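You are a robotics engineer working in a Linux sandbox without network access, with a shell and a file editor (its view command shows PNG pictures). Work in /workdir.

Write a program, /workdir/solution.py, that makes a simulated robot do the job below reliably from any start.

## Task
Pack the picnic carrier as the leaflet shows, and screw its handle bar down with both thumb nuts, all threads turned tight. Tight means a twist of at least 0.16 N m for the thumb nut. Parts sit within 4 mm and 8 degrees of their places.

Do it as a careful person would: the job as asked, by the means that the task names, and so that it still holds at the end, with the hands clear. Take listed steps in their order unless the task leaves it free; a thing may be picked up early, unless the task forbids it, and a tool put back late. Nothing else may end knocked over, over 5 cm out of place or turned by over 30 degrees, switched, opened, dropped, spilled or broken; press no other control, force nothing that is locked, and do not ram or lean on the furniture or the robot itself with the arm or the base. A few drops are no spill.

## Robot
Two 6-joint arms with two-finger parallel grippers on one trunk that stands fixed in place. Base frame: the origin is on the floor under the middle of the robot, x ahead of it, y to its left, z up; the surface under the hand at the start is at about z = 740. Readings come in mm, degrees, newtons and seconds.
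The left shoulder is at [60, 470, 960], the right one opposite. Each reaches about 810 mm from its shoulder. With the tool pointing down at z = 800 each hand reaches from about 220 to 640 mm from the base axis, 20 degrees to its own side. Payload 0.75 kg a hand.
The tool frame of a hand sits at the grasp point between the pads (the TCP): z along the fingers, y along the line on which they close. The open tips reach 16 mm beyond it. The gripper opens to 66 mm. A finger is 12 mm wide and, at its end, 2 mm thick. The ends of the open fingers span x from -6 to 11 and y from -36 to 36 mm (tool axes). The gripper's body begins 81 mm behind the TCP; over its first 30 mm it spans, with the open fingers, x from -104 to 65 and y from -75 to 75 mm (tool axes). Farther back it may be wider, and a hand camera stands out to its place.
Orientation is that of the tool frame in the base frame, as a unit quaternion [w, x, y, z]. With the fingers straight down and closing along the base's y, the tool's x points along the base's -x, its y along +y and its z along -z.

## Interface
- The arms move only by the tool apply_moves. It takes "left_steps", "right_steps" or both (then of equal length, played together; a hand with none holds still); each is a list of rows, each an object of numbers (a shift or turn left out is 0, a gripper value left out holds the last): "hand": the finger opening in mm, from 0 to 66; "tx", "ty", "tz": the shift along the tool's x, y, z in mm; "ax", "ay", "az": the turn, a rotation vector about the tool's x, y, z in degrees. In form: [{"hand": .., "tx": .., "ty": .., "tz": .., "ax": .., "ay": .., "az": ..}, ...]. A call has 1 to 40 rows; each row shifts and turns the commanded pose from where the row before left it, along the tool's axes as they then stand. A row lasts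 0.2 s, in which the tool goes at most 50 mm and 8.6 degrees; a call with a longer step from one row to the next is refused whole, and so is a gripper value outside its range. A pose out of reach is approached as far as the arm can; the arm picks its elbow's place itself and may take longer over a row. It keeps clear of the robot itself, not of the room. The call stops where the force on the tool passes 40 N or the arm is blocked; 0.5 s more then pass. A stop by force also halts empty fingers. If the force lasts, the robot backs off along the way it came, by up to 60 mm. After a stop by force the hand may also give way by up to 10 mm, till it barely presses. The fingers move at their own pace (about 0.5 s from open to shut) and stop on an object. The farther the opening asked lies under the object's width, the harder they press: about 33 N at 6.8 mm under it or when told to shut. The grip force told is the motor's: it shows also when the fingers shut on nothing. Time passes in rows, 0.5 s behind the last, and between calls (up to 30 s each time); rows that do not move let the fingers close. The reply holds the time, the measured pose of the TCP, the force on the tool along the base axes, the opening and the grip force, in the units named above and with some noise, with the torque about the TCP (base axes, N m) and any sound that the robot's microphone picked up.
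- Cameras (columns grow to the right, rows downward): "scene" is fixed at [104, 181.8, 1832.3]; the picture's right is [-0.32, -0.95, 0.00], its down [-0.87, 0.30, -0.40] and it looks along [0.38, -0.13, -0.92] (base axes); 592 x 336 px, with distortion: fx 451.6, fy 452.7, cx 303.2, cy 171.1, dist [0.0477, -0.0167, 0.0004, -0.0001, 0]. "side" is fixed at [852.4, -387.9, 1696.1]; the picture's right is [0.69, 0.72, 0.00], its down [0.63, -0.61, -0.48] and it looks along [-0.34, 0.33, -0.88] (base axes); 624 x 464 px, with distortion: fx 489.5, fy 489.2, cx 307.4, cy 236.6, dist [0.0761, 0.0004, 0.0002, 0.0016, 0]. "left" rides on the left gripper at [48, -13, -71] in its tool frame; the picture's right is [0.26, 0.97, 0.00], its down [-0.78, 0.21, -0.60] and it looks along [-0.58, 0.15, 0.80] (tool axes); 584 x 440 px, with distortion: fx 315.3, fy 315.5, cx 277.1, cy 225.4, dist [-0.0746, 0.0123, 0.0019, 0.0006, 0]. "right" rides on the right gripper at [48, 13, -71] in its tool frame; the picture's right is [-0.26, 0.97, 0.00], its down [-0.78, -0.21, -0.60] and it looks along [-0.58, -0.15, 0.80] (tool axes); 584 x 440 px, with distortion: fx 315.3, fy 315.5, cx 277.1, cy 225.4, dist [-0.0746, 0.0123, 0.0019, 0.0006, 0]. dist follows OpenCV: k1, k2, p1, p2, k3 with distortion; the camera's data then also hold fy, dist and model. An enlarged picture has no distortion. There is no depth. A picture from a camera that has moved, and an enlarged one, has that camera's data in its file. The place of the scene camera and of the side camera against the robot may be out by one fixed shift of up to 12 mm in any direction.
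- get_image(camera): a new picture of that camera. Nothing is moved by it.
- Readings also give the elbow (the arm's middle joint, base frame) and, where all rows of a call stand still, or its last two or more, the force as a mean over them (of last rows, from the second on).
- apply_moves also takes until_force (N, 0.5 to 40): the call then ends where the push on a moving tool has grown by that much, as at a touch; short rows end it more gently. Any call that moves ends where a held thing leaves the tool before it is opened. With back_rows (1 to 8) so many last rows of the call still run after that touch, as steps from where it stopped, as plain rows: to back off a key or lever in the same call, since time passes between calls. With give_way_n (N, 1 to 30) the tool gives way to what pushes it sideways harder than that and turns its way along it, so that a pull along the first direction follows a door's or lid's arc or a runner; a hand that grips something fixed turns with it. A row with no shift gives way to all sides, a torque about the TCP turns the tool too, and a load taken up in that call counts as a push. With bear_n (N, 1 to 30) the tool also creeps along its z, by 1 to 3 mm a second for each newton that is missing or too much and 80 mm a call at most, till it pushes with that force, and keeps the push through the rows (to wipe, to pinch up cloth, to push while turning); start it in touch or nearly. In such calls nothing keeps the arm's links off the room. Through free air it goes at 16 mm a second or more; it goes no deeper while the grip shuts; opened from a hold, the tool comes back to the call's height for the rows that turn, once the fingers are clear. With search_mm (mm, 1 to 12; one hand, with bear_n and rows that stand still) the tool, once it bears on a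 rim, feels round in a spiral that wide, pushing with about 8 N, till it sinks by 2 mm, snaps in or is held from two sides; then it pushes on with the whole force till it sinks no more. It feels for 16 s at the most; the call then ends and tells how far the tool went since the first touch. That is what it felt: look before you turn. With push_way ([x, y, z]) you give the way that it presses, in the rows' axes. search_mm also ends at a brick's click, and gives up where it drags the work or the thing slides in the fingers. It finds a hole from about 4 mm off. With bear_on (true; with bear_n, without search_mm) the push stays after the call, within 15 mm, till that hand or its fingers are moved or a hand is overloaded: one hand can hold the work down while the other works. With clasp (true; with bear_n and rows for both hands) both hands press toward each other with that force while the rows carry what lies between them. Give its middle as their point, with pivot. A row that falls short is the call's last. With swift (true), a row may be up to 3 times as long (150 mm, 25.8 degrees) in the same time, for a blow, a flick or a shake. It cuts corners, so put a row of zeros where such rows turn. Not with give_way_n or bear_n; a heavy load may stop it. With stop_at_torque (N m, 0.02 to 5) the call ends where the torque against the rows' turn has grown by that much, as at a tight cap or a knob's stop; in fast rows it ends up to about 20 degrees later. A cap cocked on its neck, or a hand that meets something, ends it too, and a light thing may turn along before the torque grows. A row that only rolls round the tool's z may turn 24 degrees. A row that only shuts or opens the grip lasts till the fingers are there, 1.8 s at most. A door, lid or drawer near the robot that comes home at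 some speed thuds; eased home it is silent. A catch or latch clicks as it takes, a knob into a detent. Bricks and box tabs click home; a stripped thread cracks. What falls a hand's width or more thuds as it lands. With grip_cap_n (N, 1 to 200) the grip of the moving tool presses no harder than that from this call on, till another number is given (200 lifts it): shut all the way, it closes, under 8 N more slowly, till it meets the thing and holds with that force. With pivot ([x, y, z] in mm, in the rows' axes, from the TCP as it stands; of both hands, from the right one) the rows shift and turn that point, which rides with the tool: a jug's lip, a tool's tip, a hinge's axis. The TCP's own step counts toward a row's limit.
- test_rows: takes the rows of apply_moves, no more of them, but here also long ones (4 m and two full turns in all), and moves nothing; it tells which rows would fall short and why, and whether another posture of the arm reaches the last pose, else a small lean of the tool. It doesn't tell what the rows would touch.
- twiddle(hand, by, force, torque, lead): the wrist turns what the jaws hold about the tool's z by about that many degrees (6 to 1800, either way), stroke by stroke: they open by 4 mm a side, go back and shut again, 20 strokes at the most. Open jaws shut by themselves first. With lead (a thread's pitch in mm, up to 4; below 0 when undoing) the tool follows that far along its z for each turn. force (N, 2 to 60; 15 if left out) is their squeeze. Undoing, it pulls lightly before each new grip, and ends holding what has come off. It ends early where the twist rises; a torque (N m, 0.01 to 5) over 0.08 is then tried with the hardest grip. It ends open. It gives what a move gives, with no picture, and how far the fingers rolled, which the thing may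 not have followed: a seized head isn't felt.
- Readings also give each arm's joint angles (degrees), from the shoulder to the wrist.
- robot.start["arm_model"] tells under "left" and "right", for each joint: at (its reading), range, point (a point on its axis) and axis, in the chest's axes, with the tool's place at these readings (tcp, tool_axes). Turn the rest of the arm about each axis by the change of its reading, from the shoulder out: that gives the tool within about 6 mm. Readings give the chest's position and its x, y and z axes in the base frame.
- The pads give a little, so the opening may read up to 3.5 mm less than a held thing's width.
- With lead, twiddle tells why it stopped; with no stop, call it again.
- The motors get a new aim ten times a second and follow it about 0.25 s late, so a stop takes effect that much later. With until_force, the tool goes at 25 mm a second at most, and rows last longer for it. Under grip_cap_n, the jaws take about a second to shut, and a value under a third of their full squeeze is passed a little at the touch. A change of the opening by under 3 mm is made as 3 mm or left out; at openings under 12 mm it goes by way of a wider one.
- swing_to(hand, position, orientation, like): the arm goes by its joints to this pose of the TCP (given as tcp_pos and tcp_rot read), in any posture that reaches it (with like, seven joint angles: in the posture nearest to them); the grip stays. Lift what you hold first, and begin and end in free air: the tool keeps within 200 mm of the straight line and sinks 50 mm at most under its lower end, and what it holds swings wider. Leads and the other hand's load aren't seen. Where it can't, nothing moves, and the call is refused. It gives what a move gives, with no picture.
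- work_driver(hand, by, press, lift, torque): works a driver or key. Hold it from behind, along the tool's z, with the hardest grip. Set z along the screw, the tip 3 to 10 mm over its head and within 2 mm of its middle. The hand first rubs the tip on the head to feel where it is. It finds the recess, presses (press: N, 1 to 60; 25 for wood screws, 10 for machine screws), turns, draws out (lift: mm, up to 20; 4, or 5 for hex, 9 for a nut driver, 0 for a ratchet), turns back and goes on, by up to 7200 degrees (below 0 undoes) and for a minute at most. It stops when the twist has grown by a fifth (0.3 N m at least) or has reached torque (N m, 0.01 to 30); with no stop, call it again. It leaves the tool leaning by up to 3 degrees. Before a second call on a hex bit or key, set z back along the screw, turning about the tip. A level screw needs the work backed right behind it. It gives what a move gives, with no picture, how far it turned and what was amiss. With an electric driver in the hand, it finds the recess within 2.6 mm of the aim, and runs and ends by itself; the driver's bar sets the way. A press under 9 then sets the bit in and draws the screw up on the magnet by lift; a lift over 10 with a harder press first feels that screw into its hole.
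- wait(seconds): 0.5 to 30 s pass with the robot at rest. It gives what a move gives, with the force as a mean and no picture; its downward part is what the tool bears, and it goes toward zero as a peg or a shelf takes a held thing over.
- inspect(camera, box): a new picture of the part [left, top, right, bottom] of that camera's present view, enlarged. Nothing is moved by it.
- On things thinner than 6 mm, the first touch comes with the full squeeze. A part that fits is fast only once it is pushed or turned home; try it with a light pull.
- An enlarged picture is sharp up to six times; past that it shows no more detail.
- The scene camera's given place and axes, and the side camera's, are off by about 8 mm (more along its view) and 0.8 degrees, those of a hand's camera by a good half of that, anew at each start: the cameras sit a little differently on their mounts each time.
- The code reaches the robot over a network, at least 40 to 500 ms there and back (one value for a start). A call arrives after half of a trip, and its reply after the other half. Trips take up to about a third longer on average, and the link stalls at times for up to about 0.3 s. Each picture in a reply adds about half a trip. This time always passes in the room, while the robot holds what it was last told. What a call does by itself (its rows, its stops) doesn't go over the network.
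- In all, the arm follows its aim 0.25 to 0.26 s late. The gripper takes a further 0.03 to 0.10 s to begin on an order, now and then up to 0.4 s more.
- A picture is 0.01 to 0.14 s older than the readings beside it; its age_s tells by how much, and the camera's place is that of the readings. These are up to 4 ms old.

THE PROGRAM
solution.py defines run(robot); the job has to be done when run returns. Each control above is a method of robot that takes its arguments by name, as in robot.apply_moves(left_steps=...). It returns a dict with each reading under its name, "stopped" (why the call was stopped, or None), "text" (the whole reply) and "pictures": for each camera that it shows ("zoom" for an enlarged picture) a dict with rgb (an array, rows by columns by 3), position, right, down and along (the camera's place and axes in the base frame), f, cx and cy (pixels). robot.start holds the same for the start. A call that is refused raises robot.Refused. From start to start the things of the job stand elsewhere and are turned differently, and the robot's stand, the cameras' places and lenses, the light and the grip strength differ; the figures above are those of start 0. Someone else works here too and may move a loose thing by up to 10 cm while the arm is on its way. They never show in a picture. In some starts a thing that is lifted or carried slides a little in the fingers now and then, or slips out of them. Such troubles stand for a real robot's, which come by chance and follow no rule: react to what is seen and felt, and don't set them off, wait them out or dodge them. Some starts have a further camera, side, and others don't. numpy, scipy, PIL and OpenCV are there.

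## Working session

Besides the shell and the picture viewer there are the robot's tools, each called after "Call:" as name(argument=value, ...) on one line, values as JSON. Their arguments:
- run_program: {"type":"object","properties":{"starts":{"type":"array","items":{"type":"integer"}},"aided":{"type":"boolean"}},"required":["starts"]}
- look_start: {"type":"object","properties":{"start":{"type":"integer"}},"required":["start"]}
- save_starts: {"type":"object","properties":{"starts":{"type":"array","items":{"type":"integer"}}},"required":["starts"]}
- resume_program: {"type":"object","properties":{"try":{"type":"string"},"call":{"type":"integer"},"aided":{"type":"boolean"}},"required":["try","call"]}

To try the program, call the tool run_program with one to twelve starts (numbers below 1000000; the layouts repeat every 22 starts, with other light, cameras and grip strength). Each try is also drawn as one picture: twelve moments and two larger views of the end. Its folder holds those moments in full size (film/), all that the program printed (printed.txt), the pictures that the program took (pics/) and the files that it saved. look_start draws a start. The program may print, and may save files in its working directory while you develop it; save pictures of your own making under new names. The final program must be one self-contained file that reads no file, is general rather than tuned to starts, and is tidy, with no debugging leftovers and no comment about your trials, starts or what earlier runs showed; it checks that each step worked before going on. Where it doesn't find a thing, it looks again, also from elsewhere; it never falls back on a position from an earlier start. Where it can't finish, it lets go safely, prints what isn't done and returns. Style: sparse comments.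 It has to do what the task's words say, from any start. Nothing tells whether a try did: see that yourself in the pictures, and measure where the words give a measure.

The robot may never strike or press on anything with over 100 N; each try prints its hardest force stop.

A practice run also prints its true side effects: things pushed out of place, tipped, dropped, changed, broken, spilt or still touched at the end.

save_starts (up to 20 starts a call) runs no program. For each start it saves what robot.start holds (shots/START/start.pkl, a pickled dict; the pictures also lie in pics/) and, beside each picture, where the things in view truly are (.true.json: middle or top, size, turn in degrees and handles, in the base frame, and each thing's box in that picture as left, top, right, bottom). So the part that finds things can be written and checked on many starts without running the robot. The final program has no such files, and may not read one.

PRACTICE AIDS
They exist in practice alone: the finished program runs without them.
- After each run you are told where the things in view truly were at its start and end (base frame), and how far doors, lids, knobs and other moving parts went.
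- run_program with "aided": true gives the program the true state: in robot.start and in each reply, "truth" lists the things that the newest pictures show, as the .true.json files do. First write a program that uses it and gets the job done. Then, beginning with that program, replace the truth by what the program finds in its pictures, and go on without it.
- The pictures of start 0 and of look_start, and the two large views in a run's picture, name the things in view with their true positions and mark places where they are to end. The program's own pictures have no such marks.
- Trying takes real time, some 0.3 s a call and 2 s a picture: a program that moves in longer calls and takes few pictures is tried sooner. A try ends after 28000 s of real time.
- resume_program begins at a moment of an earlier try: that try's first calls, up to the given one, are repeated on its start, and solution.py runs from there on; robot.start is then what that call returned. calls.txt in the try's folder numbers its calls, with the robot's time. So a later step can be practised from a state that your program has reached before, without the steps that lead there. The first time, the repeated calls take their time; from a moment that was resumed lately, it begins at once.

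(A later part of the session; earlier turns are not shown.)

```bash
cd /workdir && cat src/g_cell.py
```

```text
class Cell:
    """The arms, the things, and how they are found and moved about."""

    def __init__(self, robot):
        self.robot = robot
        self.arms = [Arm(robot, side) for side in ('left', 'right')]
        for arm in self.arms:
            arm.both = self.arms
        self.frame, self.leaflet = Thing('frame'), Thing('leaflet')
        self.parts = [Thing(name) for name, seats in STEPS for _ in seats]
        self.calibration, self.desk = Calibration(self.arms), DESK
        self.cameras = {name: View(picture) for name, picture in robot.start['pictures'].items() if name in ('scene', 'side')}

    def things(self, *but):
        return [thing for thing in [self.frame, self.leaflet] + self.parts if thing.T is not None and thing not in but]

    def points(self, *but):
        return np.vstack([TRUNK] + [thing.crown for thing in self.things(*but) if not thing.lost])

    def packed(self):
        return [part for part in self.parts if part.seat is not None]

    def carrier(self):
        return Group([(self.frame.shape, np.eye(4))] + [(part.shape, part.seat) for part in self.packed()])

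    def set_frame(self, T):
        self.frame.T = T
        for part in self.packed():
            part.T = T @ part.seat

    def travel(self, arm, T, gap=None, speed=200.0, margin=18.0):
        for other in self.arms:
            if other is not arm and not other.parked:
                self.park(other)
        self.go(arm, within_reach(arm, T[None])[0], gap, speed, margin)

    def go(self, arm, q, gap=None, speed=200.0, margin=18.0):
        path = route(arm, q, self.points(arm.load), max(gap or 0, arm.gap), margin)
        arm.follow(timed(arm, path, speed), gap)

    def park(self, arm):
        """Rest the hand by the robot, where it hides least from the scene camera."""
        side, desk = np.sign(arm.shoulder[1]), grid((250, -600), (700, 600), 25)
        rests = [pose((80, side * 225, 1130), spin(2, roll - side * 85.0) @ spin(1, 180.0)) for roll in (0, 50, -50, 100, -100)]
        rest = max(rests, key=lambda T: self.cameras['scene'].unhidden(desk, [(Shape(HAND), T, 10.0)]).sum())
        self.go(arm, arm.joints(rest), None if arm.load else 66, 300.0, 30.0)
        arm.parked = True

    def park_both(self):
        for arm in self.arms:
            if not arm.parked:
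                self.park(arm)

    def furnish(self, view, *but):
        """The view with the known things in it."""
        view = copy.copy(view)
        view.bodies = view.bodies + [(thing.shape, thing.T, 1.0) for thing in self.things(*but) if not thing.lost
                                     and view.inside(view.pixels(put(thing.T, thing.hull.corners)), -60).any()]
        return view

    def fixed_view(self, camera, box=None):
        view = photograph(self.robot, camera, box)
        view.T, view.bodies = self.cameras[camera].T, [body for arm in self.arms for body in bodies_of(arm)]
        return view

    def register(self, camera, views, doubt):
        """Correct a fixed camera's pose so that it sees the carrier where the hands do."""
        sights = [(self.furnish(view, self.frame, *self.packed()), self.carrier()) for view in views]
        start = locate(*sights[0], self.frame.T, 35, doubt, (-1.5, 0, 1.5)).T if doubt[0] > 10 else self.frame.T
        fit = Fit(sights, start, doubt, self.frame.T, WIDE)
        trace('register', camera, fit.score, offset(fit.T, self.frame.T), show='reg', view=sights[0][0], items=[(sights[0][1], fit.T)]) #D
        if fit.score > 0.3:
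            self.cameras[camera].T = self.frame.T @ inv(fit.T) @ self.cameras[camera].T
            for view in views:
                view.T = self.cameras[camera].T
        return fit.score > 0.3

    def overview(self, camera):
        """The table in nine enlarged pictures."""
        self.park_both()
        wide = self.fixed_view(camera)
        box = wide.box_round(np.vstack([grid(*DESK, 20), grid(*DESK, 20) + 120 * Z]))
        size = (box[2:] - box[:2]) * 0.36
        corners = [box[:2] + (box[2:] - box[:2] - size) * [i, j] for i in (0, 0.5, 1) for j in (0, 0.5, 1)]
        view = mosaic(wide, [self.fixed_view(camera, np.r_[corner, corner + size]) for corner in corners])
        if self.calibration.sights and not self.frame.lost:
            self.register(camera, [view], np.array([20, 20, 10, 0.6, 0.6, 0.7]))
        return view

    def outlooks(self, near):
        """Ever more views of the table: the fixed cameras', then the hands'."""
        for camera in sorted(self.cameras):
            yield self.overview(camera)
        for target in [near] + sorted(grid((350, -450), (650, 500), 180), key=lambda p: norm(p - near)):
            arm = self.arms[int(target[1] < 0)]
            postures = vantages(arm, target)
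            if len(postures):
                self.travel(arm, arm.tool(postures[strain(arm, arm.tool(postures)).argmin()]), 66)
                yield arm.look()

    def may_stand(self, thing, T):
        """Whether the pose is not that of the thing's twin, nor on the table within something else."""
        middle, others = put(T, Z * thing.height / 2)[:2], [other for other in self.things(thing) if not other.lost]
        if any(norm(put(o.T, Z * o.height / 2)[:2] - middle) < o.radius + 8 for o in others if o.name == thing.name):
            return False
        return T[2, 3] > resting(thing.kind, T)[2, 3] + 8 or not any(other.holds(np.r_[middle, TABLE + 8]) for other in others)

    def ground(self, thing, spots):
        """The heights at which the thing would be held up over the spots."""
        points, reach = self.points(thing), 0.6 * min(thing.radius, 77)
        return [points[near, 2].max(initial=TABLE) for near in cKDTree(points[:, :2]).query_ball_point(spots[:, :2], reach)]

    def likeness(self, finder, thing, area, doubt, yaws=None):
        """The thing's best fit on the table or, if it was shaken, on top of others near where it was. Or None."""
        def allowed(T):
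            return self.may_stand(thing, T) and all(norm(T[:3, 3] - p) > 12 for p in thing.not_at)

        fit = finder.find(thing, *area, doubt, yaws, lambda T: allowed(resting(thing.kind, T)))
        if fit:
            eye, T = finder.view.T[:3, 3], resting(thing.kind, fit.T)
            ray = fit.T[:3, 3] - eye
            fit.T = pose(eye + ray * (T[2, 3] - eye[2]) / ray[2], T[:3, :3])
        if thing.shaken and thing is not self.frame and not (fit and fit.merit > 0.5):
            p = thing.T[:3, 3]
            other = finder.find_adrift(thing, p - 140, p + 140, functools.partial(self.ground, thing), allowed)
            trace('  adrift', fit and fit.merit, other and (other.merit, other.score, other.shown), other and other.T[:3, 3], other and tilt_of(other.T)) #D
            if other and not (fit and 1.15 * fit.merit > other.merit):
                return other
        return fit

    def search(self, wanted):
        """Find the lost ones of these things. A doubtful likeness counts only when no view shows a better one."""
        missing = sorted((thing for thing in wanted if thing.lost), key=lambda thing: (thing.kind == 'shaker', -thing.radius))
        near = np.r_[next((thing.T[:2, 3] for thing in missing if thing.T is not None), (450, 0)), TABLE]
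        doubtful = []
        for view in self.outlooks(near) if missing else ():
            finder = Finder(view)
            for thing in (thing for thing in missing if thing.lost):
                merit, T = self.seek(finder, view, thing)
                if merit > 0.32:
                    thing.T, thing.lost = T, False
                elif merit:
                    doubtful.append((merit, thing, T))
            trace('searched', show='search', view=view, items=[(t.shape, t.T) for t in self.things() if not t.lost]) #D
            if not any(thing.lost for thing in missing):
                break
        for _, thing, T in sorted(doubtful, key=lambda sighting: -sighting[0]):
            if thing.lost and self.may_stand(thing, T):
                thing.T, thing.lost = T, False
        self.set_frame(self.frame.T)
        for thing in (thing for thing in missing if thing.lost):
            mishap, thing.not_at = Again if thing.not_at else Trouble, []
            raise mishap(f'the {thing.name} is nowhere to be seen')

    def seek(self, finder, view, thing):
        """The merit and the pose of the thing's best likeness in the view."""
        finder.view = self.furnish(view, thing, *self.packed() * (thing is self.frame))
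        doubt = np.array([15, 15, 6, 0.5, 0.5, 6])
        if thing is self.frame and self.packed():
            fit = max((locate(finder.view, self.carrier(), shifted(thing.T, (x, y, 0)), 50, doubt, range(-28, 29, 4))
                       for x in (-70, 0, 70) for y in (-70, 0, 70)), key=lambda fit: fit.score * (fit.count > 200))
            return fit.score * (fit.score > 0.4 and fit.count > 200), resting('frame', fit.T)
        if thing is self.leaflet:
            fit = self.likeness(finder, thing, ((640, -400), (950, 400)), doubt, range(-12, 13, 3))
        else:
            fit = self.likeness(finder, thing, np.clip(self.desk + [[-110], [110]], *DESK), doubt)
        trace('search', thing.name, fit and fit.merit, fit and fit.T[:3, 3], fit and tilt_of(fit.T)) #D
        return (fit.merit, fit.T) if fit else (0, None)

    def calibrate(self, count):
        """Look at the frame from several sides with each hand."""
        key, doubt = len(self.calibration.places), np.array([20, 20, 20, 5, 5, 5])
        for arm in self.arms:
            views = []
            for k, q in enumerate(telling_views(arm, self.frame.T, count)):
                self.travel(arm, arm.tool(q), (66, 30, 50)[k % 3], 300.0)
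                views.append(arm.look())
            if key == 0:
                self.calibration.set_mount(arm, find_mount(arm, views))
            earlier = list(self.calibration.sights)
            for _ in range(2):
                self.calibration.sights = list(earlier)
                for view in views:
                    F = self.calibration.places.get(key, self.frame.T)
                    fit = Finder(self.furnish(arm.hang(view), self.frame)).find(
                        self.frame, F[:2, 3] - 90, F[:2, 3] + 90, doubt, yaw_of(F) + np.arange(-9, 10, 3))
                    trace('calib', arm.side, fit and fit.score, fit and offset(fit.T, F), quiet=True) #D
                    if fit and fit.score > 0.4:
                        self.calibration.add(arm, view, fit, key)
                        self.calibration.solve()
            trace('calibrated', arm.side, len(self.calibration.sights) - len(earlier), arm.zero, offset(arm.eye, arm.told_eye)[:3], 'res', np.sqrt(np.mean([offset(arm.tool(q) @ arm.eye @ M, self.calibration.places[k]) ** 2 for b, q, M, w, k in self.calibration.sights if b is arm], 0))) #D
            if len(self.calibration.sights) - len(earlier) < count / 2:
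                self.frame.lost = True
                raise Again(f'the {arm.side} hand does not see the frame')
        self.set_frame(self.calibration.places[key])

    def spot(self, view, thing):
        """Find a loose thing in a hand's view, at or near where it was. False if that place is out of sight."""
        finder, was, p = Finder(self.furnish(view, thing)), thing.T, thing.T[:3, 3]
        radius, doubt = (10, ON_TABLE) if aground(thing.kind, was) else (20, ADRIFT / 2)
        fit = finder.rate(thing, locate(finder.view, thing.shape, was, radius, doubt), True)
        hidden = fit.shown < 0.3
        if (fit.merit < 0.45 or thing.shaken and thing.kind in FALLEN) and not hidden:
            other = self.likeness(finder, thing, (p - 125, p + 125), ON_TABLE)
            if other and other.merit > fit.merit and (other.score > fit.score or fit.merit < 0.17):
                fit = other
        trace('spot', thing.name, fit.merit, fit.score, offset(fit.T, thing.T), fit.shown, show='spot', view=finder.view, items=[(thing.shape, fit.T)]) #D
        if fit.merit < 0.17 and hidden:
            return False
        if fit.merit < 0.17:
            thing.lose()
            thing.not_at.append(p)
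            raise Again(f'the {thing.name} is not where it was')
        T = resting(thing.kind, fit.T) if aground(thing.kind, fit.T) else fit.T
        spun = yaw_of(inv(was) @ T)
        thing.T, thing.lost = T @ level((0, 0, 0), wrap(spun, thing.shape.period or 1e-6) - spun), False
        if abs(tilt_of(T) - tilt_of(was)) > 45:
            raise Again(f'the {thing.name} lies another way up')
        return True

    def see_carrier(self, arm, view, again=True):
        """Correct the carrier's pose by a hand's view, if that shows enough of it."""
        sight = self.furnish(view, self.frame, *self.packed()), self.carrier()
        doubt = np.array([3, 3, 1.5, 0.3, 0.3, 1.2])
        fit = Fit([sight], self.frame.T, doubt, resting('frame', self.frame.T), WIDE[2:])
        if fit.count < 90:
            trace('  carrier hidden', fit.score, fit.count, offset(fit.T, self.frame.T)) #D
            return
        if fit.score < 0.45:
            other = locate(*sight, resting('frame', self.frame.T), 20, doubt * [4, 4, 1, 1, 1, 3], (-4, -2, 0, 2, 4))
            if other.score * min(other.count / fit.count, 1) > max(fit.score + 0.08 + 20 / fit.count, 0.3):
                fit = other
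        trace('  carrier', fit.score, fit.count, offset(fit.T, self.frame.T), show='carrier', view=sight[0], items=[(sight[1], fit.T)]) #D
        if fit.score > 0.2:
            self.set_frame(fit.T)
        elif again:
            self.see_carrier(arm, arm.look(), False)
        else:
            self.frame.lost = True
            raise Again('the carrier is not where it was')

    def see_load(self, arm):
        """Measure how the load sits in the fingers, where it may have slid. Returns the view and how well it fits."""
        view, load = arm.look(), arm.load
        T, R, pad = view.tool @ load.held, view.tool[:3, :3], put(view.tool, load.grip.pad)
        L = block_diag(R, R)
        L[:3, 3:] = np.radians(np.cross(R.T, T[:3, 3] - pad)).T
        sight = self.furnish(view, load), load.shape
        fit = Fit([sight], T, L @ np.diag(np.square([0.8, 0.5, 0.7, 1, 1.2, 1])) @ L.T, None, WIDE)
        first, loose = fit, L @ np.diag(np.square([4, 0.7, 4, 1.5, 4, 1.5])) @ L.T
        for enough, swings in ((0.62, range(-24, 25, 6)), (0.4, [s * a for a in range(30, 91, 6) for s in (1, -1)])):
            if fit.score < enough:
                swung = [pose(pad, turn(R[:, 1] * a)) @ pose(-pad) @ T for a in swings]
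                others = [Fit([sight], start, loose, None, WIDE[2:])
                          for S in swung for _, start in slide(*sight, S, 16, R.T[[0, 2]], 2)]
                better = [other for other in others if other.score > max(1.2 * fit.score, 0.36) and other.count > 0.6 * first.count]
                fit = max(better, key=lambda other: other.count * (other.score - 0.25), default=fit)
        trace('  held', fit.score, fit.count, offset(inv(view.tool) @ fit.T @ load.grip.G @ pose(load.grip.pad), pose(load.grip.pad)), 'gap', arm.gap, show='held', view=sight[0], items=[(load.shape, fit.T)]) #D
        load.T, load.held = fit.T, inv(view.tool) @ fit.T
        return view, fit.score

    def take(self, arm, thing, grip):
        was = thing.T
        above = was @ grip.G @ pose((15, 0, -85))
        self.travel(arm, shifted(above, Z * rise_of_hand(above, 66, self.points(), 10)), 66)
        self.spot(arm.look(), thing)
        change = offset(thing.T, was)
        if norm(change[:3]) > 8 or norm(change[3:]) > 5:
            raise Again(f'the {thing.name} stands elsewhere')
        tool, up = thing.T @ grip.G, thing.T[:3, 2] if tilt_of(thing.T) < 45 else Z
        self.travel(arm, shifted(tool, 25 * up), grip.opening, 120.0, 3.0)
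        arm.settle(shifted(tool, 25 * up), 1.5, grip.pad, 2)
        near = Finder(self.furnish(arm.look(), thing))
        fit = near.rate(thing, Fit([(near.view, thing.shape)], thing.T, np.array([2, 2, 1, 0.5, 0.5, 1.5]), None, WIDE), True)
        trace('  near', thing.name, fit.merit, fit.score, fit.shown, fit.count, offset(fit.T, thing.T), show='near', view=near.view, items=[(thing.shape, fit.T)]) #D
        if fit.merit < 0.08 * min(fit.shown / 0.6, 1):
            raise Again(f'the {thing.name} is no longer under the hand')
        if thing.kind in ('shaker', 'frame'):
            arm.move(shifted(tool, 5 * up), 40)
            arm.settle(shifted(tool, 5 * up), 0.8, grip.pad)
        arm.move(tool, 30, learn=False)
        if arm.T[2, 3] > tool[2, 3] + 8:
            raise Again(f'the fingers met something at the {thing.name}')
        if thing is not self.frame:
            arm.settle(tool, 1.0, grip.pad, 5)
        miss = offset(inv(arm.T) @ tool, np.eye(4))
        arm.fingers(0, grip_cap_n=15 if thing.kind in ('cup', 'nut') else 200)
        arm.fingers(0)
        trace('took', thing.name, arm.side, 'tilt', grip.tilt, 'gap', arm.gap, miss, 'q', arm.q.round()) #D
        if not -4 < arm.gap - grip.width < 2.5 or arm.gap < 1.5:
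            raise Again(f'the {thing.name} is not in the fingers')
        arm.load, thing.grip, thing.not_at = thing, grip, []
        thing.held = nudged(np.eye(4), miss * [1, 0, 1, 0, 1, 0]) @ inv(grip.G)

    def let_go(self, arm):
        """Open the fingers a little, draw the hand out upwards and open it wide."""
        arm.load = None
        arm.fingers(min(arm.gap + RELEASE + 1, 66))
        start = arm.T
        rise = max(rise_of_hand(start, 66, self.points(), 8), 60)
        path = within_reach(arm, np.array([shifted(start, Z * up) for up in np.linspace(0, rise, 12)]))
        arm.follow(timed(arm, path, 80.0))
        arm.fingers(66)

    def put_down(self, arm, T, grip):
        """Stand the load on the table at T, coming with this grip. If it meets something on the way down, it is left there."""
        load = arm.load
        T, held = T @ grip.G @ inv(load.grip.G), load.held
        self.travel(arm, shifted(T, 25 * Z) @ inv(held))
        self.see_load(arm)
        tool = T @ inv(load.held)
        if tilt_of(inv(held) @ load.held) > 10 and strain(arm, tool) + tightness(tool, arm.gap + RELEASE, self.points(load)) > 20:
            raise Again(f'the {load.name} has swung in the fingers')
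        with contextlib.suppress(Again):
            arm.move(shifted(tool, 6 * Z), 40)
            arm.move(shifted(tool, -3 * Z), 15, learn=False)
            trace('  down', offset(arm.T @ load.held, T)) #D
            arm.move(arm.T, 15, learn=False)
        load.shaken |= not aground(load.kind, shifted(load.T, -5 * Z))
        self.let_go(arm)
        load.T = resting(load.kind, T)
        self.spot(arm.look(), load)

    def shift(self, thing, transfer):
        self.take(transfer.arm, thing, transfer.take)
        self.put_down(transfer.arm, transfer.T, transfer.leave)

    def unload(self, arm):
        """Put the load on the nearest free spot that the grip allows, upright if it can, or else as it hangs."""
        load = arm.load
        points, turns = self.points(load), np.array([level((0, 0, 0), a) for a in range(0, 360, load.shape.period or 15)])
        for stance in stances(load.kind) + [touching(load.kind, load.T[:3, :3])]:
            spots, cost = free_spots(load, self.desk, points, self.frame.crown, stance)
            tools = spots[:, None] @ turns @ inv(load.held)
            cost = (cost + norm(spots[:, :2, 3] - load.T[:2, 3], axis=1) / 100)[:, None] + strain(arm, tools)
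            cost[tools[..., 2, 2] > -0.4] = np.inf
            for k in np.argsort(cost, None)[:300]:
                tool = tools[np.unravel_index(k, cost.shape)]
                if cost.flat[k] < 25 and tightness(tool, load.grip.width + RELEASE, points) < 1:
                    return self.put_down(arm, tool @ load.held, load.grip)
        raise Trouble(f'there is no room to put the {load.name} down')

    def make_room(self, wanted):
        """Move the nearest loose part that may be hemming the wanted one in."""
        tree = cKDTree(wanted.crown[:, :2])
        gaps = {part: tree.query(part.crown[:, :2])[0].min() - part.height for part in self.parts if part.seat is None}
        for part in sorted((part for part in gaps if part is not wanted and gaps[part] < 30), key=gaps.get):
            points = self.points(part)
            spots, stop_cost = free_spots(part, self.desk, points, self.frame.crown)
            spots = spots[(stop_cost < REGRIP + 2) & (tree.query(spots[:, :2, 3])[0] > part.radius + part.height + 45)]
            transfer = relay(Reach(self.arms, part.kind, part.T, points), Reach(self.arms, part.kind, spots, points))
            if transfer.arm:
                return self.shift(part, transfer)
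        raise Trouble(f'no grip takes the {wanted.name} where it is')

    def put_right(self, part):
        """Stand a part that has dropped on the bare table again, turning it upright a quarter turn at a time."""
        for _ in range(8):
            fallen = bool(tilt_of(part.T) > 45)
            if not fallen and aground(part.kind, part.T):
                return
            points, kind = self.points(part), 'fallen ' * fallen + part.kind
            (spots, cost), (beds, stop_cost) = (free_spots(part, self.desk, points, self.frame.crown, stances(part.kind)[k])
                                                for k in (0, int(fallen)))
            source, target, between = (Reach(self.arms, kind, poses, points) for poses in (part.T, spots, beds))
            target.add(cost - REGRIP + norm(spots[:, :2, 3] - part.T[:2, 3], axis=1) / 150)
            transfer = relay(source, target, between, stop_cost, (0, 1, 2))
            trace('put right', part.name, tilt_of(part.T), transfer.cost, transfer.stops, transfer.arm and transfer.take.tilt) #D
            if transfer.arm:
                self.shift(part, transfer)
            else:
                self.make_room(part)
        raise Trouble(f'the {part.name} can not be stood up')

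    def clear_hand(self, arm):
        if arm.load and arm.load is not self.frame:
            arm.move(shifted(arm.T, 25 * Z), 40, learn=False)
        elif arm.load or rise_of_hand(arm.T, 66, self.points(), 5):
            self.let_go(arm)
        arm.sync()
        if arm.load:
            self.unload(arm)

    def recover(self):
        """Get the hands empty and clear, find what is lost and stand up what has fallen."""
        for arm in self.arms:
            if not arm.parked:
                self.clear_hand(arm)
        self.search([self.frame])
        if self.calibration.sights:
            self.search([self.leaflet] + self.parts)
            for part in sorted(self.parts, key=lambda part: -part.T[2, 3]):
                if part.seat is None:
                    self.put_right(part)

    def persist(self, action, *arguments):
        """Do the action, starting it over after each mishap."""
        for attempt in range(12):
            try:
                if attempt:
                    self.recover()
                return action(*arguments)
            except (Again, ValueError, self.robot.Refused) as mishap:
                reason = str(mishap)
                if not isinstance(mishap, Again): traceback.print_exc(file=OUT()); print('BUG', repr(mishap)) #D
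                trace('AGAIN', reason) #D
        raise Trouble(reason)

    def withdraw(self):
        """Put down whatever is held and take the hands away, as far as that can be done."""
        for arm, _ in itertools.product(self.arms, range(3)):
            with contextlib.suppress(Again, Trouble, self.robot.Refused):
                if not arm.parked:
                    self.clear_hand(arm)
                    self.park(arm)
```

```bash
cd /workdir && cat src/h_job.py src/z_main.py src/c_wfinder.py
```

```text
def seated(kind, miss):
    """Whether a part that misses its seat by so much is all the way in. A shallow foot must be in on all sides."""
    if FITS[kind].depth < 10:
        return miss[2] + 50 * np.radians(np.abs(miss[3:5]).max()) < 2.7
    return miss[2] < 4 and norm(miss[3:5]) < 7


class Job(Cell):
    """The leaflet's steps."""

    def __init__(self, robot):
        super().__init__(robot)
        self.todo = [part.name for part in self.parts]

    def prepare(self):
        for arm in self.arms:
            arm.sync()
        self.persist(self.search, [self.frame, self.leaflet])
        self.persist(self.calibrate, 5)
        self.leaflet.lost = True
        self.persist(self.search, [self.leaflet] + self.parts)
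        self.measure_desk()
        checkpoint(self, 'surveyed') #D

    def measure_desk(self):
        """The table is sure to reach as far as the things on it do."""
        rims = np.vstack([put(thing.T, thing.footprint)[:, :2] for thing in self.things()])
        self.desk = np.array([rims.min(0), rims.max(0)])

    def place_frame(self):
        """Bring the frame to where the hands reach all of it."""
        station = choose_station(self.arms, self.desk, self.frame, self.things(self.frame))
        trace('station', self.frame.T[:2, 3], yaw_of(self.frame.T), '->', station[:2, 3], yaw_of(station)) #D
        start = self.frame.T
        for _ in range(12):
            if self.persist(self.work_towards, station):
                break
        if self.frame.T is not start:
            self.persist(self.calibrate, 3)

    def work_towards(self, station):
        """Clear one part from the frame's way, or move the frame. True when nothing is left to do."""
        left = offset(station, self.frame.T)
        arrived = norm(left[:2]) < 8 and abs(left[5]) < 4
        path = slide_path(self.frame.T, self.frame.T if arrived else station, 25)
        swept = np.vstack([put(T, self.frame.footprint) for T in path])
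        choices = [(self.clearing(part, path, swept), part) for part in self.parts]
        transfer, part = min((c for c in choices if c[0] and c[0].arm), key=lambda c: c[0].cost, default=(None, None))
        if transfer:
            trace('clear', part.name, transfer.cost, part.T[:2, 3], '->', transfer.T[:2, 3]) #D
            self.shift(part, transfer)
        elif not arrived:
            self.carry_frame(path)
        return arrived and not transfer

    def clearing(self, part, path, swept):
        """The transfer that takes the part away if it is in the frame's way or would be hemmed in by the carrier."""
        now, carrier = self.points(part), put(path[-1], carrier_before(part.name))
        source = Reach(self.arms, part.kind, part.T, now)
        if not in_the_way(path, part):
            later = Reach(self.arms, part.kind, part.T, np.vstack([self.points(part, self.frame), carrier]))
            if later.taking_costs().min() <= source.taking_costs().min() + REGRIP + 2:
                return None
        seats = [path[-1] @ pose(seat + Z * FITS[part.kind].early) for seat in dict(STEPS)[part.name]]
        spots, stop_cost = free_spots(part, self.desk, now, swept)
        between = Reach(self.arms, part.kind, spots, np.vstack([now, carrier]))
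        return relay(source, Reach(self.arms, part.kind, seats, carrier, True), between, stop_cost, (1, 2, 3))

    def carry_frame(self, path):
        """Pinch the frame and take it, just off the table, as far along the path as one grip allows."""
        frame = self.frame
        cost = np.maximum.accumulate(strains(self.arms, 'frame', path)[..., 0]) + of_grips('frame', 'cost')[:, 0]
        cost += np.linspace(25, 0, len(path))[:, None, None]
        cost[:4] = np.inf
        posts = put(inv(frame.T), frame.crown[frame.crown[:, 2] > TABLE + 40])
        for k in np.argsort(cost, None):
            end, a, row = np.unravel_index(k, cost.shape)
            arm, grip = self.arms[a], grips_on('frame')[row, 0]
            if cost.flat[k] == np.inf:
                raise Trouble('no hand can move the frame')
            others = posts[norm(posts[:, :2] - put(grip.G, grip.pad)[:2], axis=1) > 30]
            if all(tightness(T @ grip.G, grip.opening, np.vstack([self.points(frame), put(T, others)])) < 1 for T in path[:end + 1]):
                break
        trace('carry', arm.side, row, end, cost.flat[k]) #D
        self.take(arm, frame, grip)
        start, hover = frame.T, 0
        while put(grip.G, grip.pad)[2] < 100 and frame.T[2, 3] < start[2, 3] + 2.5 and hover < 25:
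            hover += 5
            arm.follow([arm.joints(shifted(start, hover * Z) @ inv(frame.held))], learn=False)
        trace('  lifted', hover, offset(frame.T, start)) #D
        way = np.array([shifted(T, hover * Z) @ inv(frame.held) for T in slide_path(start, path[end], 40)])
        arm.follow(timed(arm, arm.joints(way), 50.0), learn=False)
        lag = offset(path[end], frame.T) * [1, 1, 0, 0, 0, 1]
        lead = nudged(path[end], lag.clip(-15, 15)) @ inv(frame.held)
        arm.follow(arm.line(shifted(lead, hover * Z), 30, way[-1]), learn=False)
        trace('  carried', lag, offset(frame.T, path[end]), arm.gap) #D
        arm.move(resting('frame', frame.T) @ inv(frame.held), 15, learn=False)
        self.let_go(arm)
        frame.T = resting('frame', frame.T)
        self.spot(arm.look(), frame)

    def seat_for(self, kind, seat):
        """The seat's pose in the frame's axes, as near to its place as the tier or flask under it allows."""
        under = [part for part in self.packed() if part.kind in ('tier', 'flask') and norm(part.seat[:2, 3] - seat[:2]) < 10]
        if not under:
            return pose(seat)
        below = max(under, key=lambda part: part.seat[2, 3])
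        top, play = put(below.seat, Z * below.height)[:2], 0.3 if kind == 'divider' else 0.7
        yaw = wrap(yaw_of(below.seat), 90) if below.kind == 'tier' else 0
        return level((*np.clip(seat[:2], top - play, top + play), seat[2]), yaw - np.clip(yaw, -0.4, 0.4))

    def fetch(self, name, seats):
        """Take one of the loose parts of this name so that it can go on one of the seats."""
        kind = name.split()[-1]
        ends = np.array([self.frame.T @ shifted(self.seat_for(kind, seat), FITS[kind].early * Z) for seat in seats])
        for _ in range(5):
            choices = []
            for part in (part for part in self.parts if part.name == name and part.seat is None):
                points = self.points(part)
                source, target = Reach(self.arms, kind, part.T, points), Reach(self.arms, kind, ends, points, True)
                transfer = relay(source, target)
                if transfer.cost > source.taking_costs().min() + target.cost.min() + REGRIP:
                    spots, stop_cost = free_spots(part, self.desk, points, self.frame.crown)
                    transfer = relay(source, target, Reach(self.arms, kind, spots, points), stop_cost, (0, 1, 2, 3))
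                choices.append((transfer, part))
            transfer, part = min(choices, key=lambda choice: choice[0].cost)
            trace('fetch', name, transfer.cost, transfer.stops, transfer.arm and transfer.T[:2, 3]) #D
            if not transfer.arm and not part.shaken:
                part.lose()
                raise Again(f'no grip takes the {name} where it seems to be')
            if not transfer.arm:
                self.make_room(part)
            elif transfer.stops:
                self.shift(part, transfer)
            else:
                if kind == 'lid':
                    # In the hand, the lid hides the carrier.
                    self.travel(transfer.arm, shifted(transfer.T @ transfer.leave.G, 50 * Z), 66)
                    self.see_carrier(transfer.arm, transfer.arm.look())
                self.take(transfer.arm, part, transfer.take)
                return transfer.arm, seats[norm(ends - transfer.T, axis=(1, 2)).argmin()], transfer.leave
        raise Again(f'no grip takes the {name} to its place')

    def observe(self, arm, S):
        """Measure the load and the carrier, and make sure that this hold still takes the load to the seat S."""
        part, (view, score) = arm.load, self.see_load(arm)
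        if score < 0.2:
            raise Again(f'the {part.name} can not be made out in the fingers')
        self.see_carrier(arm, view)
        askew, tool = tilt_of(inv(part.grip.G @ part.held)), self.frame.T @ shifted(S, FITS[part.kind].early * Z) @ inv(part.held)
        if askew > (7 if part.kind == 'nut' else 12) or rise_of_hand(tool, arm.gap, self.points(part), -1) or strain(arm, tool) == np.inf:
            trace('  askew', askew, rise_of_hand(tool, arm.gap, self.points(part), -1), strain(arm, tool)) #D
            raise Again(f'the {part.name} has slid too far in the fingers')

    def pack(self, name, seats):
        """Put one part of this name on one of the seats. Returns that part and that seat."""
        arm, seat, grip = self.fetch(name, seats)
        part, S = arm.load, self.seat_for(arm.load.kind, seat)
        S = S @ level((0, 0, 0), yaw_of(grip.G @ inv(part.grip.G)))
        if part.kind == 'nut':
            self.start_nut(arm, S)
        else:
            self.insert(arm, S)
        self.let_go(arm)
        self.confirm(arm, part, S)
        return part, seat

    def insert(self, arm, S):
        """Lower the load onto the seat S, wiggling as it enters."""
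        part, (depth, early, sway, twist) = arm.load, FITS[arm.load.kind]

        def goal(up, aside=(0, 0), yaw=0.0):
            return self.frame.T @ S @ level((*aside, up), yaw) @ inv(part.held)

        above = goal(depth + 15)
        self.travel(arm, shifted(above, Z * rise_of(arm, arm.joints(above), arm.gap, self.points(part), 18, part)))
        self.observe(arm, S)
        if arm.T[2, 3] > above[2, 3] + 25:
            arm.move(goal(depth + 15), 70)
        for attempt, aside in enumerate([(0, 0), (0, 0), (1.5, 0), (-1.5, 0), (0, 1.5), (0, -1.5), (3, 0), (-3, 0)]):
            arm.move(goal(depth + 5), 40)
            self.observe(arm, S)
            if part.kind == 'bar':
                self.watch_bar(arm)
            arm.move(goal(depth + 2.5, aside), 20)
            arm.settle(goal(depth + 2.5, aside), 0.6, part.held[:3, 3])
            trace('  aligned', offset(arm.T @ part.held, goal(0) @ part.held)) #D
            bottom = early or (0.5 if part.kind == 'cup' else -3)
            low = max(depth - (12 if part.kind == 'bar' else 6), bottom)
            phases = np.linspace(0, 1, 25)
            size = (1 + 0.5 * bool(attempt)) * np.minimum(1, 6 * np.minimum(phases, 1 - phases))
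            wiggle = [goal(depth + 2 + s * (low - depth - 2), aside + k * sway * np.array([np.cos(6 * np.pi * s), np.sin(6 * np.pi * s)]),
                           k * twist * np.sin(5 * np.pi * s)) for s, k in zip(phases, size)]
            arm.follow(arm.joints(np.array(wiggle)), learn=False)
            trace('  wiggled', low, offset(arm.T @ part.held, goal(0) @ part.held)) #D
            if low > bottom and (inv(self.frame.T @ S) @ part.T)[2, 3] < low + 4:
                arm.move(goal(bottom), 20, learn=False)
            self.observe(arm, S)
            miss = offset(inv(self.frame.T) @ part.T, S)
            trace('  bottom', miss) #D
            if seated(part.kind, miss - np.r_[early * Z, 0, 0, 0]):
                arm.move(goal(miss[2] + 0.8), 15, learn=False)
                arm.settle(goal(miss[2] + 0.8), 0.7, part.held[:3, 3], 3 * (part.kind in ('tier', 'lid', 'cup')))
                trace('  centred', offset(inv(self.frame.T) @ part.T, S)) #D
                return
            arm.move(shifted(arm.T, Z * (depth + 5 - miss[2])), 20, learn=False)
        raise Again(f'the {part.name} does not go in')

    def watch_bar(self, arm):
        """The hand's camera can't see the bar's ends, so a fixed camera tells how they stand to the studs."""
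        bar, corners = arm.load, np.r_[np.eye(3), -np.eye(3)] * [70, 60, 20]
        for camera in sorted(self.cameras):
            boxes = [self.cameras[camera].box_round(put(self.frame.T, corners + [x, 0, 180])) for x in (POST - 20, 20 - POST)]
            views = [self.fixed_view(camera, box) for box in boxes]
            bar.T = arm.T @ bar.held
            if self.register(camera, views, np.array([3, 3, 3, 0.4, 0.4, 0.4])):
                sights = [(self.furnish(view, bar), bar.shape) for view in views]
                fits = {x: Fit(sights, bar.T @ pose((x, 0, 0)), np.array([3, 3, 1, 1, 1, 1]), None, WIDE) for x in range(-20, 21, 4)}
                fit = fits[max(fits, key=lambda x: fits[x].count * (fits[x].score - 0.3) - abs(x) / 2)]
                trace('  bars', ' '.join(f'{f.score:.2f}/{f.count}/{(inv(bar.T) @ f.T)[0, 3]:.1f}' for f in fits.values()), show='bar2', view=sights[1][0], items=[(bar.shape, fit.T)]) #D
                trace('  bar', camera, fit.score, fit.count, offset(inv(self.frame.T) @ fit.T, inv(self.frame.T) @ bar.T), fit.spread, show='bar', view=self.furnish(views[0], bar), items=[(bar.shape, fit.T)]) #D
                if fit.score > 0.3 and fit.spread[:2].max() < 0.8:
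                    bar.T, bar.held = fit.T, inv(arm.T) @ fit.T
                    return

    def confirm(self, arm, part, S):
        """Look whether the part that was let go sits on the seat S."""
        view = arm.look()
        part.T = self.frame.T @ S @ level((0, 0, 8 * (part.kind == 'nut')), yaw_of(inv(self.frame.T @ S) @ part.T))
        self.see_carrier(arm, view)
        finder = Finder(self.furnish(view, part))
        fit = finder.rate(part, Fit([(finder.view, part.shape)], part.T, np.array([3, 3, 4, 2, 2, 3]), None, WIDE), True)
        miss = offset(inv(self.frame.T) @ fit.T, S)
        trace('RESULT', part.name, fit.merit, fit.score, miss, show='result', view=finder.view, items=[(part.shape, fit.T)]) #D
        part.T = fit.T
        if fit.merit < 0.12:
            part.lose()
            raise Again(f'the {part.name} did not stay')
        if part.kind != 'nut' and (norm(miss[:2]) > 3.2 or not seated(part.kind, miss)):
            raise Again(f'the {part.name} does not sit right')
        part.seat = inv(self.frame.T) @ fit.T

    def over_stud(self, arm, S, up, roll, held):
        """The tool pose that has a nut, sitting at held in the fingers, up over the seat S with the wrist at this roll."""
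        T = level(put(self.frame.T @ S, up * Z))
        return T @ level((0, 0, 0), arm.joints(T @ inv(held))[5] - roll) @ inv(held)

    def start_nut(self, arm, S):
        """Set the held nut on its stud and turn it until the thread has it."""
        nut, depth = arm.load, FITS['nut'].depth

        def goal(up, roll=-130, aside=(0, 0)):
            return self.over_stud(arm, S @ pose((*aside, 0)), depth + up, roll, nut.held)

        self.travel(arm, goal(40))
        self.observe(arm, S)
        for aside in [(0, 0), (0, 0), (1.5, 0), (-1.5, 0), (0, 1.5), (0, -1.5)]:
            self.travel(arm, goal(25), margin=3.0)
            self.observe(arm, S)
            arm.move(goal(2, aside=aside), 30)
            arm.settle(goal(2, aside=aside), 0.5, nut.held[:3, 3])
            trace('  aligned', offset(inv(self.frame.T) @ arm.T @ nut.held, S)[:3]) #D
            turning = [goal(max(2 - k * 0.7, -5.5), -130 + 7.5 * k, aside) for k in range(38)]
            arm.follow(arm.joints(np.array(turning)), learn=False)
            self.observe(arm, S)
            miss = offset(inv(self.frame.T) @ nut.T, S)
            trace('  turned', miss[:3], arm.twist) #D
            if miss[2] < depth - 1.8 and norm(miss[:2]) < 3:
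                arm.move(arm.T, 15, learn=False)
                return
            arm.move(shifted(arm.T, 12 * Z), 20, learn=False)
        raise Again('the nut does not start on its stud')

    def tighten(self, nut):
        """Run a started nut down, stroke by stroke, and turn it tight."""
        S = pose((np.sign(nut.seat[0, 3]) * POST, 0, POST_TOP + 10.5))
        centred, deep = (inv(Grip((0, 0, 9.5), 90, 0, 27, pad=(x, 0, 10)).G) for x in (0.5, 2.5))
        arm = min(self.arms, key=lambda arm: strain(arm, self.over_stud(arm, S, 5, 0, centred)))
        idle, up, home = [], nut.seat[2, 3] - S[2, 3], False
        self.travel(arm, self.over_stud(arm, S, up + 25, -140, centred), 38, margin=3.0)
        for _ in range(20):
            self.see_carrier(arm, arm.look())
            tool = self.over_stud(arm, S, up, -60 if home else -145, deep if home else centred)
            arm.move(tool, 40)
            arm.settle(tool, 0.7, (0, 0, 10), 3)
            arm.fingers(0, grip_cap_n=200)
            trace('  grip', offset(arm.T, tool)[:3], arm.gap, 'up', up) #D
            if not 23 < arm.gap < 29:
                raise Again('the fingers miss the nut')
            # A hand that lags behind the sinking nut would lift the carrier and shake the tiers about.
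            arm.follow([arm.joints(shifted(arm.T, -2 * Z))], learn=False)
            if home and self.twist_home(arm, np.median(idle) if idle else 0.15):
                self.let_go(arm)
                arm.sync()
                return
            before = arm.q[5]
            if not home and arm.roll(290, 15.0, stop_at_torque=0.08):
                idle.append(arm.twist)
                up = max(up - 290 / 360, 0)
                trace('  stroke', arm.twist, arm.gap, arm.q[5]) #D
                arm.fingers(38)
                arm.roll(-290)
            else:
                trace('  met', arm.twist, arm.gap, arm.q[5] - before) #D
                up, home = max(up - (arm.q[5] - before) / 360, 0), not home
                arm.play([arm.aim, shifted(arm.aim, 10 * Z), shifted(arm.aim, 30 * Z)], 38)
                arm.sync()
                self.travel(arm, self.over_stud(arm, S, up + 25, -60 if home else -145, centred), margin=3.0)
            nut.seat = shifted(S, up * Z)
        raise Trouble('a nut does not come tight')

    def twist_home(self, arm, idle):
        """Turn on by small steps. True once the twist, less the wrist's own friction, is well over what is asked."""
        twists, gap = [0.0], arm.gap
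        for _ in range(30):
            arm.roll(3.0 if twists[-1] < 0.08 else 1.0)
            twists.append(arm.twist - idle)
            if min(twists[-2:]) > 0.25 or arm.gap < gap - 2:
                break
        trace('  twists', idle, np.array(twists), gap, arm.gap) #D
        arm.roll(-2.0)
        return np.sort(twists)[-2] > 0.22

    def work(self):
        self.prepare()
        self.place_frame()
        for name, seats in STEPS:
            self.do_step(name, list(seats))
        self.persist(self.park_both)

    def do_step(self, name, seats):
        while seats:
            checkpoint(self, name) #D
            part, seat = self.persist(self.pack, name, seats)
            if name == 'nut':
                checkpoint(self, 'tighten') #D
                self.persist(self.tighten, part)
                part.tight = True #D
            seats.remove(seat)
            self.todo.remove(name)


def run(robot):
    job = Job(robot)
    try:
        job.work()
    except Exception as trouble:
        print(f'Gave up: {trouble}. Not done: {", ".join(job.todo) or "taking the hands away"}.')
        job.withdraw()
    else:
        print('The carrier is packed and both nuts are tight.')


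def mosaic(wide, views):
    """Enlarged parts of a wide view as one view, exposed alike."""
    whole, f = copy.copy(views[0]), views[0].f[0]
    whole.middle = np.max([view.middle * f / view.f for view in views], 0)
    whole.size = (whole.middle + np.max([(view.size - view.middle) * f / view.f for view in views], 0)).astype(int) - 1
    whole.rgb = np.zeros((*whole.size[::-1], 3), np.float32)
    for view in views:
        k, uv = f / view.f[0], np.mgrid[0.1:0.9:20j, 0.1:0.9:20j].T * view.size
        rays = put(wide.T, 1e3 * np.dstack([(uv - view.middle) / view.f, np.ones((20, 20))]))
        gain = np.float32(np.median((wide.colours(wide.pixels(rays)) + 1) / (view.colours(uv) + 1), (0, 1)))
        cv2.warpAffine(view.rgb * gain, np.c_[k * np.eye(2), whole.middle - k * view.middle], tuple(whole.size), whole.rgb,
                       borderMode=cv2.BORDER_TRANSPARENT)
    return whole


def grid(low, high, step):
    """Points on the table."""
    return np.mgrid[low[0]:high[0]:step, low[1]:high[1]:step, TABLE:TABLE + 1].reshape(3, -1).T


def tones(rgb):
    L = np.log(rgb + 8)
    return np.stack([L.mean(-1), L[..., 0] - L[..., 1], L[..., 2] - L[..., 1]], -1)


def sample(image, uv, outside):
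    u, v = np.moveaxis(np.round(uv).astype(int), -1, 0)
    inside = (u >= 0) & (u < image.shape[1]) & (v >= 0) & (v < image.shape[0])
    return np.where(inside, image[v * inside, u * inside], outside)


class Finder:
    """Looks for things in a view by their colours and edges."""

    def __init__(self, view):
        self.view, self.maps = view, {}
        P = grid(*DESK, 10)
        P = P[view.inside(view.pixels(P))]
        u, v = view.pixels(P[view.unhidden(P, view.bodies)]).astype(int).T
        seen = tones(view.rgb[v, u])
        self.wood = np.median(np.vstack([WOOD] * 5 + [seen[(np.abs(seen - WOOD) < [0.7, 0.15, 0.2]).all(1)]]), 0)

    def likeness(self, colour, rgb):
        seen = tones(rgb) - np.float32(self.wood)
        return np.max([weight * np.exp(-0.25 * (((seen - middle) / spread) ** 2).sum(-1))
                       for weight, (middle, spread) in zip((1, 0.7, 0.7), np.float32(COLOURS[colour]))], 0)

    def paint(self, thing, T):
        """How well the colours agree with the thing standing at T."""
        agree = []
        for colour, P in thing.marks.items():
            P = put(T, P)
            P = P[self.view.inside(self.view.pixels(P))]
            P = P[self.view.unhidden(P, self.view.bodies)]
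            if len(P):
                agree.append(self.likeness(colour, self.view.colours(self.view.pixels(P)[None])[0]).mean())
        return np.mean(agree) if agree else 0.0

    def map(self, key, slack):
        """Where a colour, or an edge across one of six directions, shows within slack pixels."""
        if (key, slack) not in self.maps:
            rgb = cv2.GaussianBlur(self.view.rgb, None, 0.9)
            if key in COLOURS:
                merit = self.likeness(key, rgb)
            else:
                gy, gx = np.gradient(rgb, axis=(0, 1))
                c, s = np.float32([np.cos(key * np.pi / 6), np.sin(key * np.pi / 6)])
                merit = np.maximum(norm(c * gx + s * gy, axis=2) - norm(c * gy - s * gx, axis=2), 0)
                merit /= merit + 6
            self.maps[key, slack] = cv2.GaussianBlur(cv2.dilate(merit, np.ones((2 * slack + 1,) * 2)), None, 0.3 + slack / 2)
        return self.maps[key, slack]

    def candidates(self, thing, stance, low, high, yaws=None, ground=None):
        """Rough poses in this stance, each with its likeness, on the table or at the heights that ground tells."""
        if yaws is None and abs(stance[2, 2]) > 0.5:
            yaws = np.arange(0, thing.shape.period or 1, 6 if thing.shape.period == 90 else 4)
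        view, radius = self.view, max(thing.radius, stance[0, 2] * thing.height / 2)
        step = np.clip(radius / 12, 2.5, 9)
        spots = grid(low, high, step)
        if ground:
            spots[:, 2] = ground(spots)
        spots = spots[view.inside(view.pixels(spots), -0.1 * view.size[0])]
        if not len(spots):
            return []
        slack = int(round(0.6 * step * view.f[0] / np.median(norm(spots - view.T[:3, 3], axis=1))))
        found = []
        for yaw in range(0, 360, 10) if yaws is None else yaws:
            T = level((0, 0, 0), yaw) @ stance
            paint = np.mean([sample(self.map(colour, slack), view.pixels(spots[:, None] + put(T, P)), 0.4).mean(1)
                             for colour, P in thing.marks.items()], 0)
            found.append(np.c_[spots, np.full(len(spots), yaw), paint][paint > 0.45])
        found = np.vstack(found)
        found = found[found[:, 4] > 0.7 * found[:, 4].max(initial=0)]
        cells = np.unique(np.c_[found[:, :2] // 90, found[:, 3]], axis=0, return_inverse=True)[1].ravel()
        for cell in range(cells.max(initial=-1) + 1):
            rows = found[cells == cell]
            middle = rows[:, :3].mean(0)
            T = level(middle, rows[0, 3]) @ stance
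            P, D, _ = thing.shape.edges(put(inv(T), view.T[:3, 3]), max(radius / 8, 4))
            keep = view.unhidden(put(T, P), [(thing.shape, T, -0.15)])
            n = view.across(T, P[keep], D[keep])[1]
            ways = np.round(np.arctan2(n[:, 1], n[:, 0]) * 6 / np.pi).astype(int) % 6
            uv = view.pixels(rows[:, None, :3] + put(T, P[keep]) - middle)
            found[cells == cell, 4] *= sum(sample(self.map(k, slack), uv[:, ways == k], 0.3).sum(1) for k in range(6)) / max(len(n), 1)
        best = []
        while len(found) and len(best) < 6:
            row = found[found[:, 4].argmax()]
            best.append((row[4], level(row[:3], row[3]) @ stance))
            found = found[(norm(found[:, :2] - row[:2], axis=1) > radius / 2) | (np.abs(wrap(found[:, 3] - row[3])) > 30)]
        return best

    def rate(self, thing, fit, expected=False):
        """Give the fit its merit. Where the thing is expected, its edges count even in poor light."""
        bare = copy.copy(self.view)
        bare.bodies, bare.size = [], bare.size * 10
        fit.shown = fit.count / max(len(bare.outline(thing.shape, fit.T)[0]), 1)
        fit.merit = fit.score * max(self.paint(thing, fit.T), 0.5 * expected) * min(fit.shown / 0.6, 1)
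        return fit

    def best(self, thing, starts, doubt, allowed):
        fits = [self.rate(thing, Fit([(self.view, thing.shape)], T, doubt, None, WIDE)) for _, T in starts]
        return max((fit for fit in fits if fit.merit > 0.2 and allowed(fit.T)), key=lambda fit: fit.merit, default=None)

    def find(self, thing, low, high, doubt, yaws=None, allowed=lambda T: True):
        """The best fit of the thing resting on the table, or None."""
        poses = stances(thing.kind)[:3 if thing.shaken else 1]
        return self.best(thing, [start for S in poses for start in self.candidates(thing, S, low, high, yaws)], doubt, allowed)

    def find_adrift(self, thing, low, high, ground, allowed):
        """The best fit of the thing lying on others, or leaning on them."""
        starts = []
        for S in stances(thing.kind):
            ways = range(0, 360, 60) if abs(S[2, 2]) > 0.5 else (90, 270)
            middle = pose(Z * thing.height / 2)
            S = shifted(S, -put(S, middle[:3, 3]) * [1, 1, 0])
            leans = [S] + [S @ middle @ pose(R=turn(22 * spin(2, float(way)) @ X)) @ inv(middle) for way in ways]
            starts += sorted((start for lean in leans for start in self.candidates(thing, lean, low, high, None, ground)),
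                             key=lambda start: -start[0])[:16]
        return self.best(thing, starts, ADRIFT, allowed)
```

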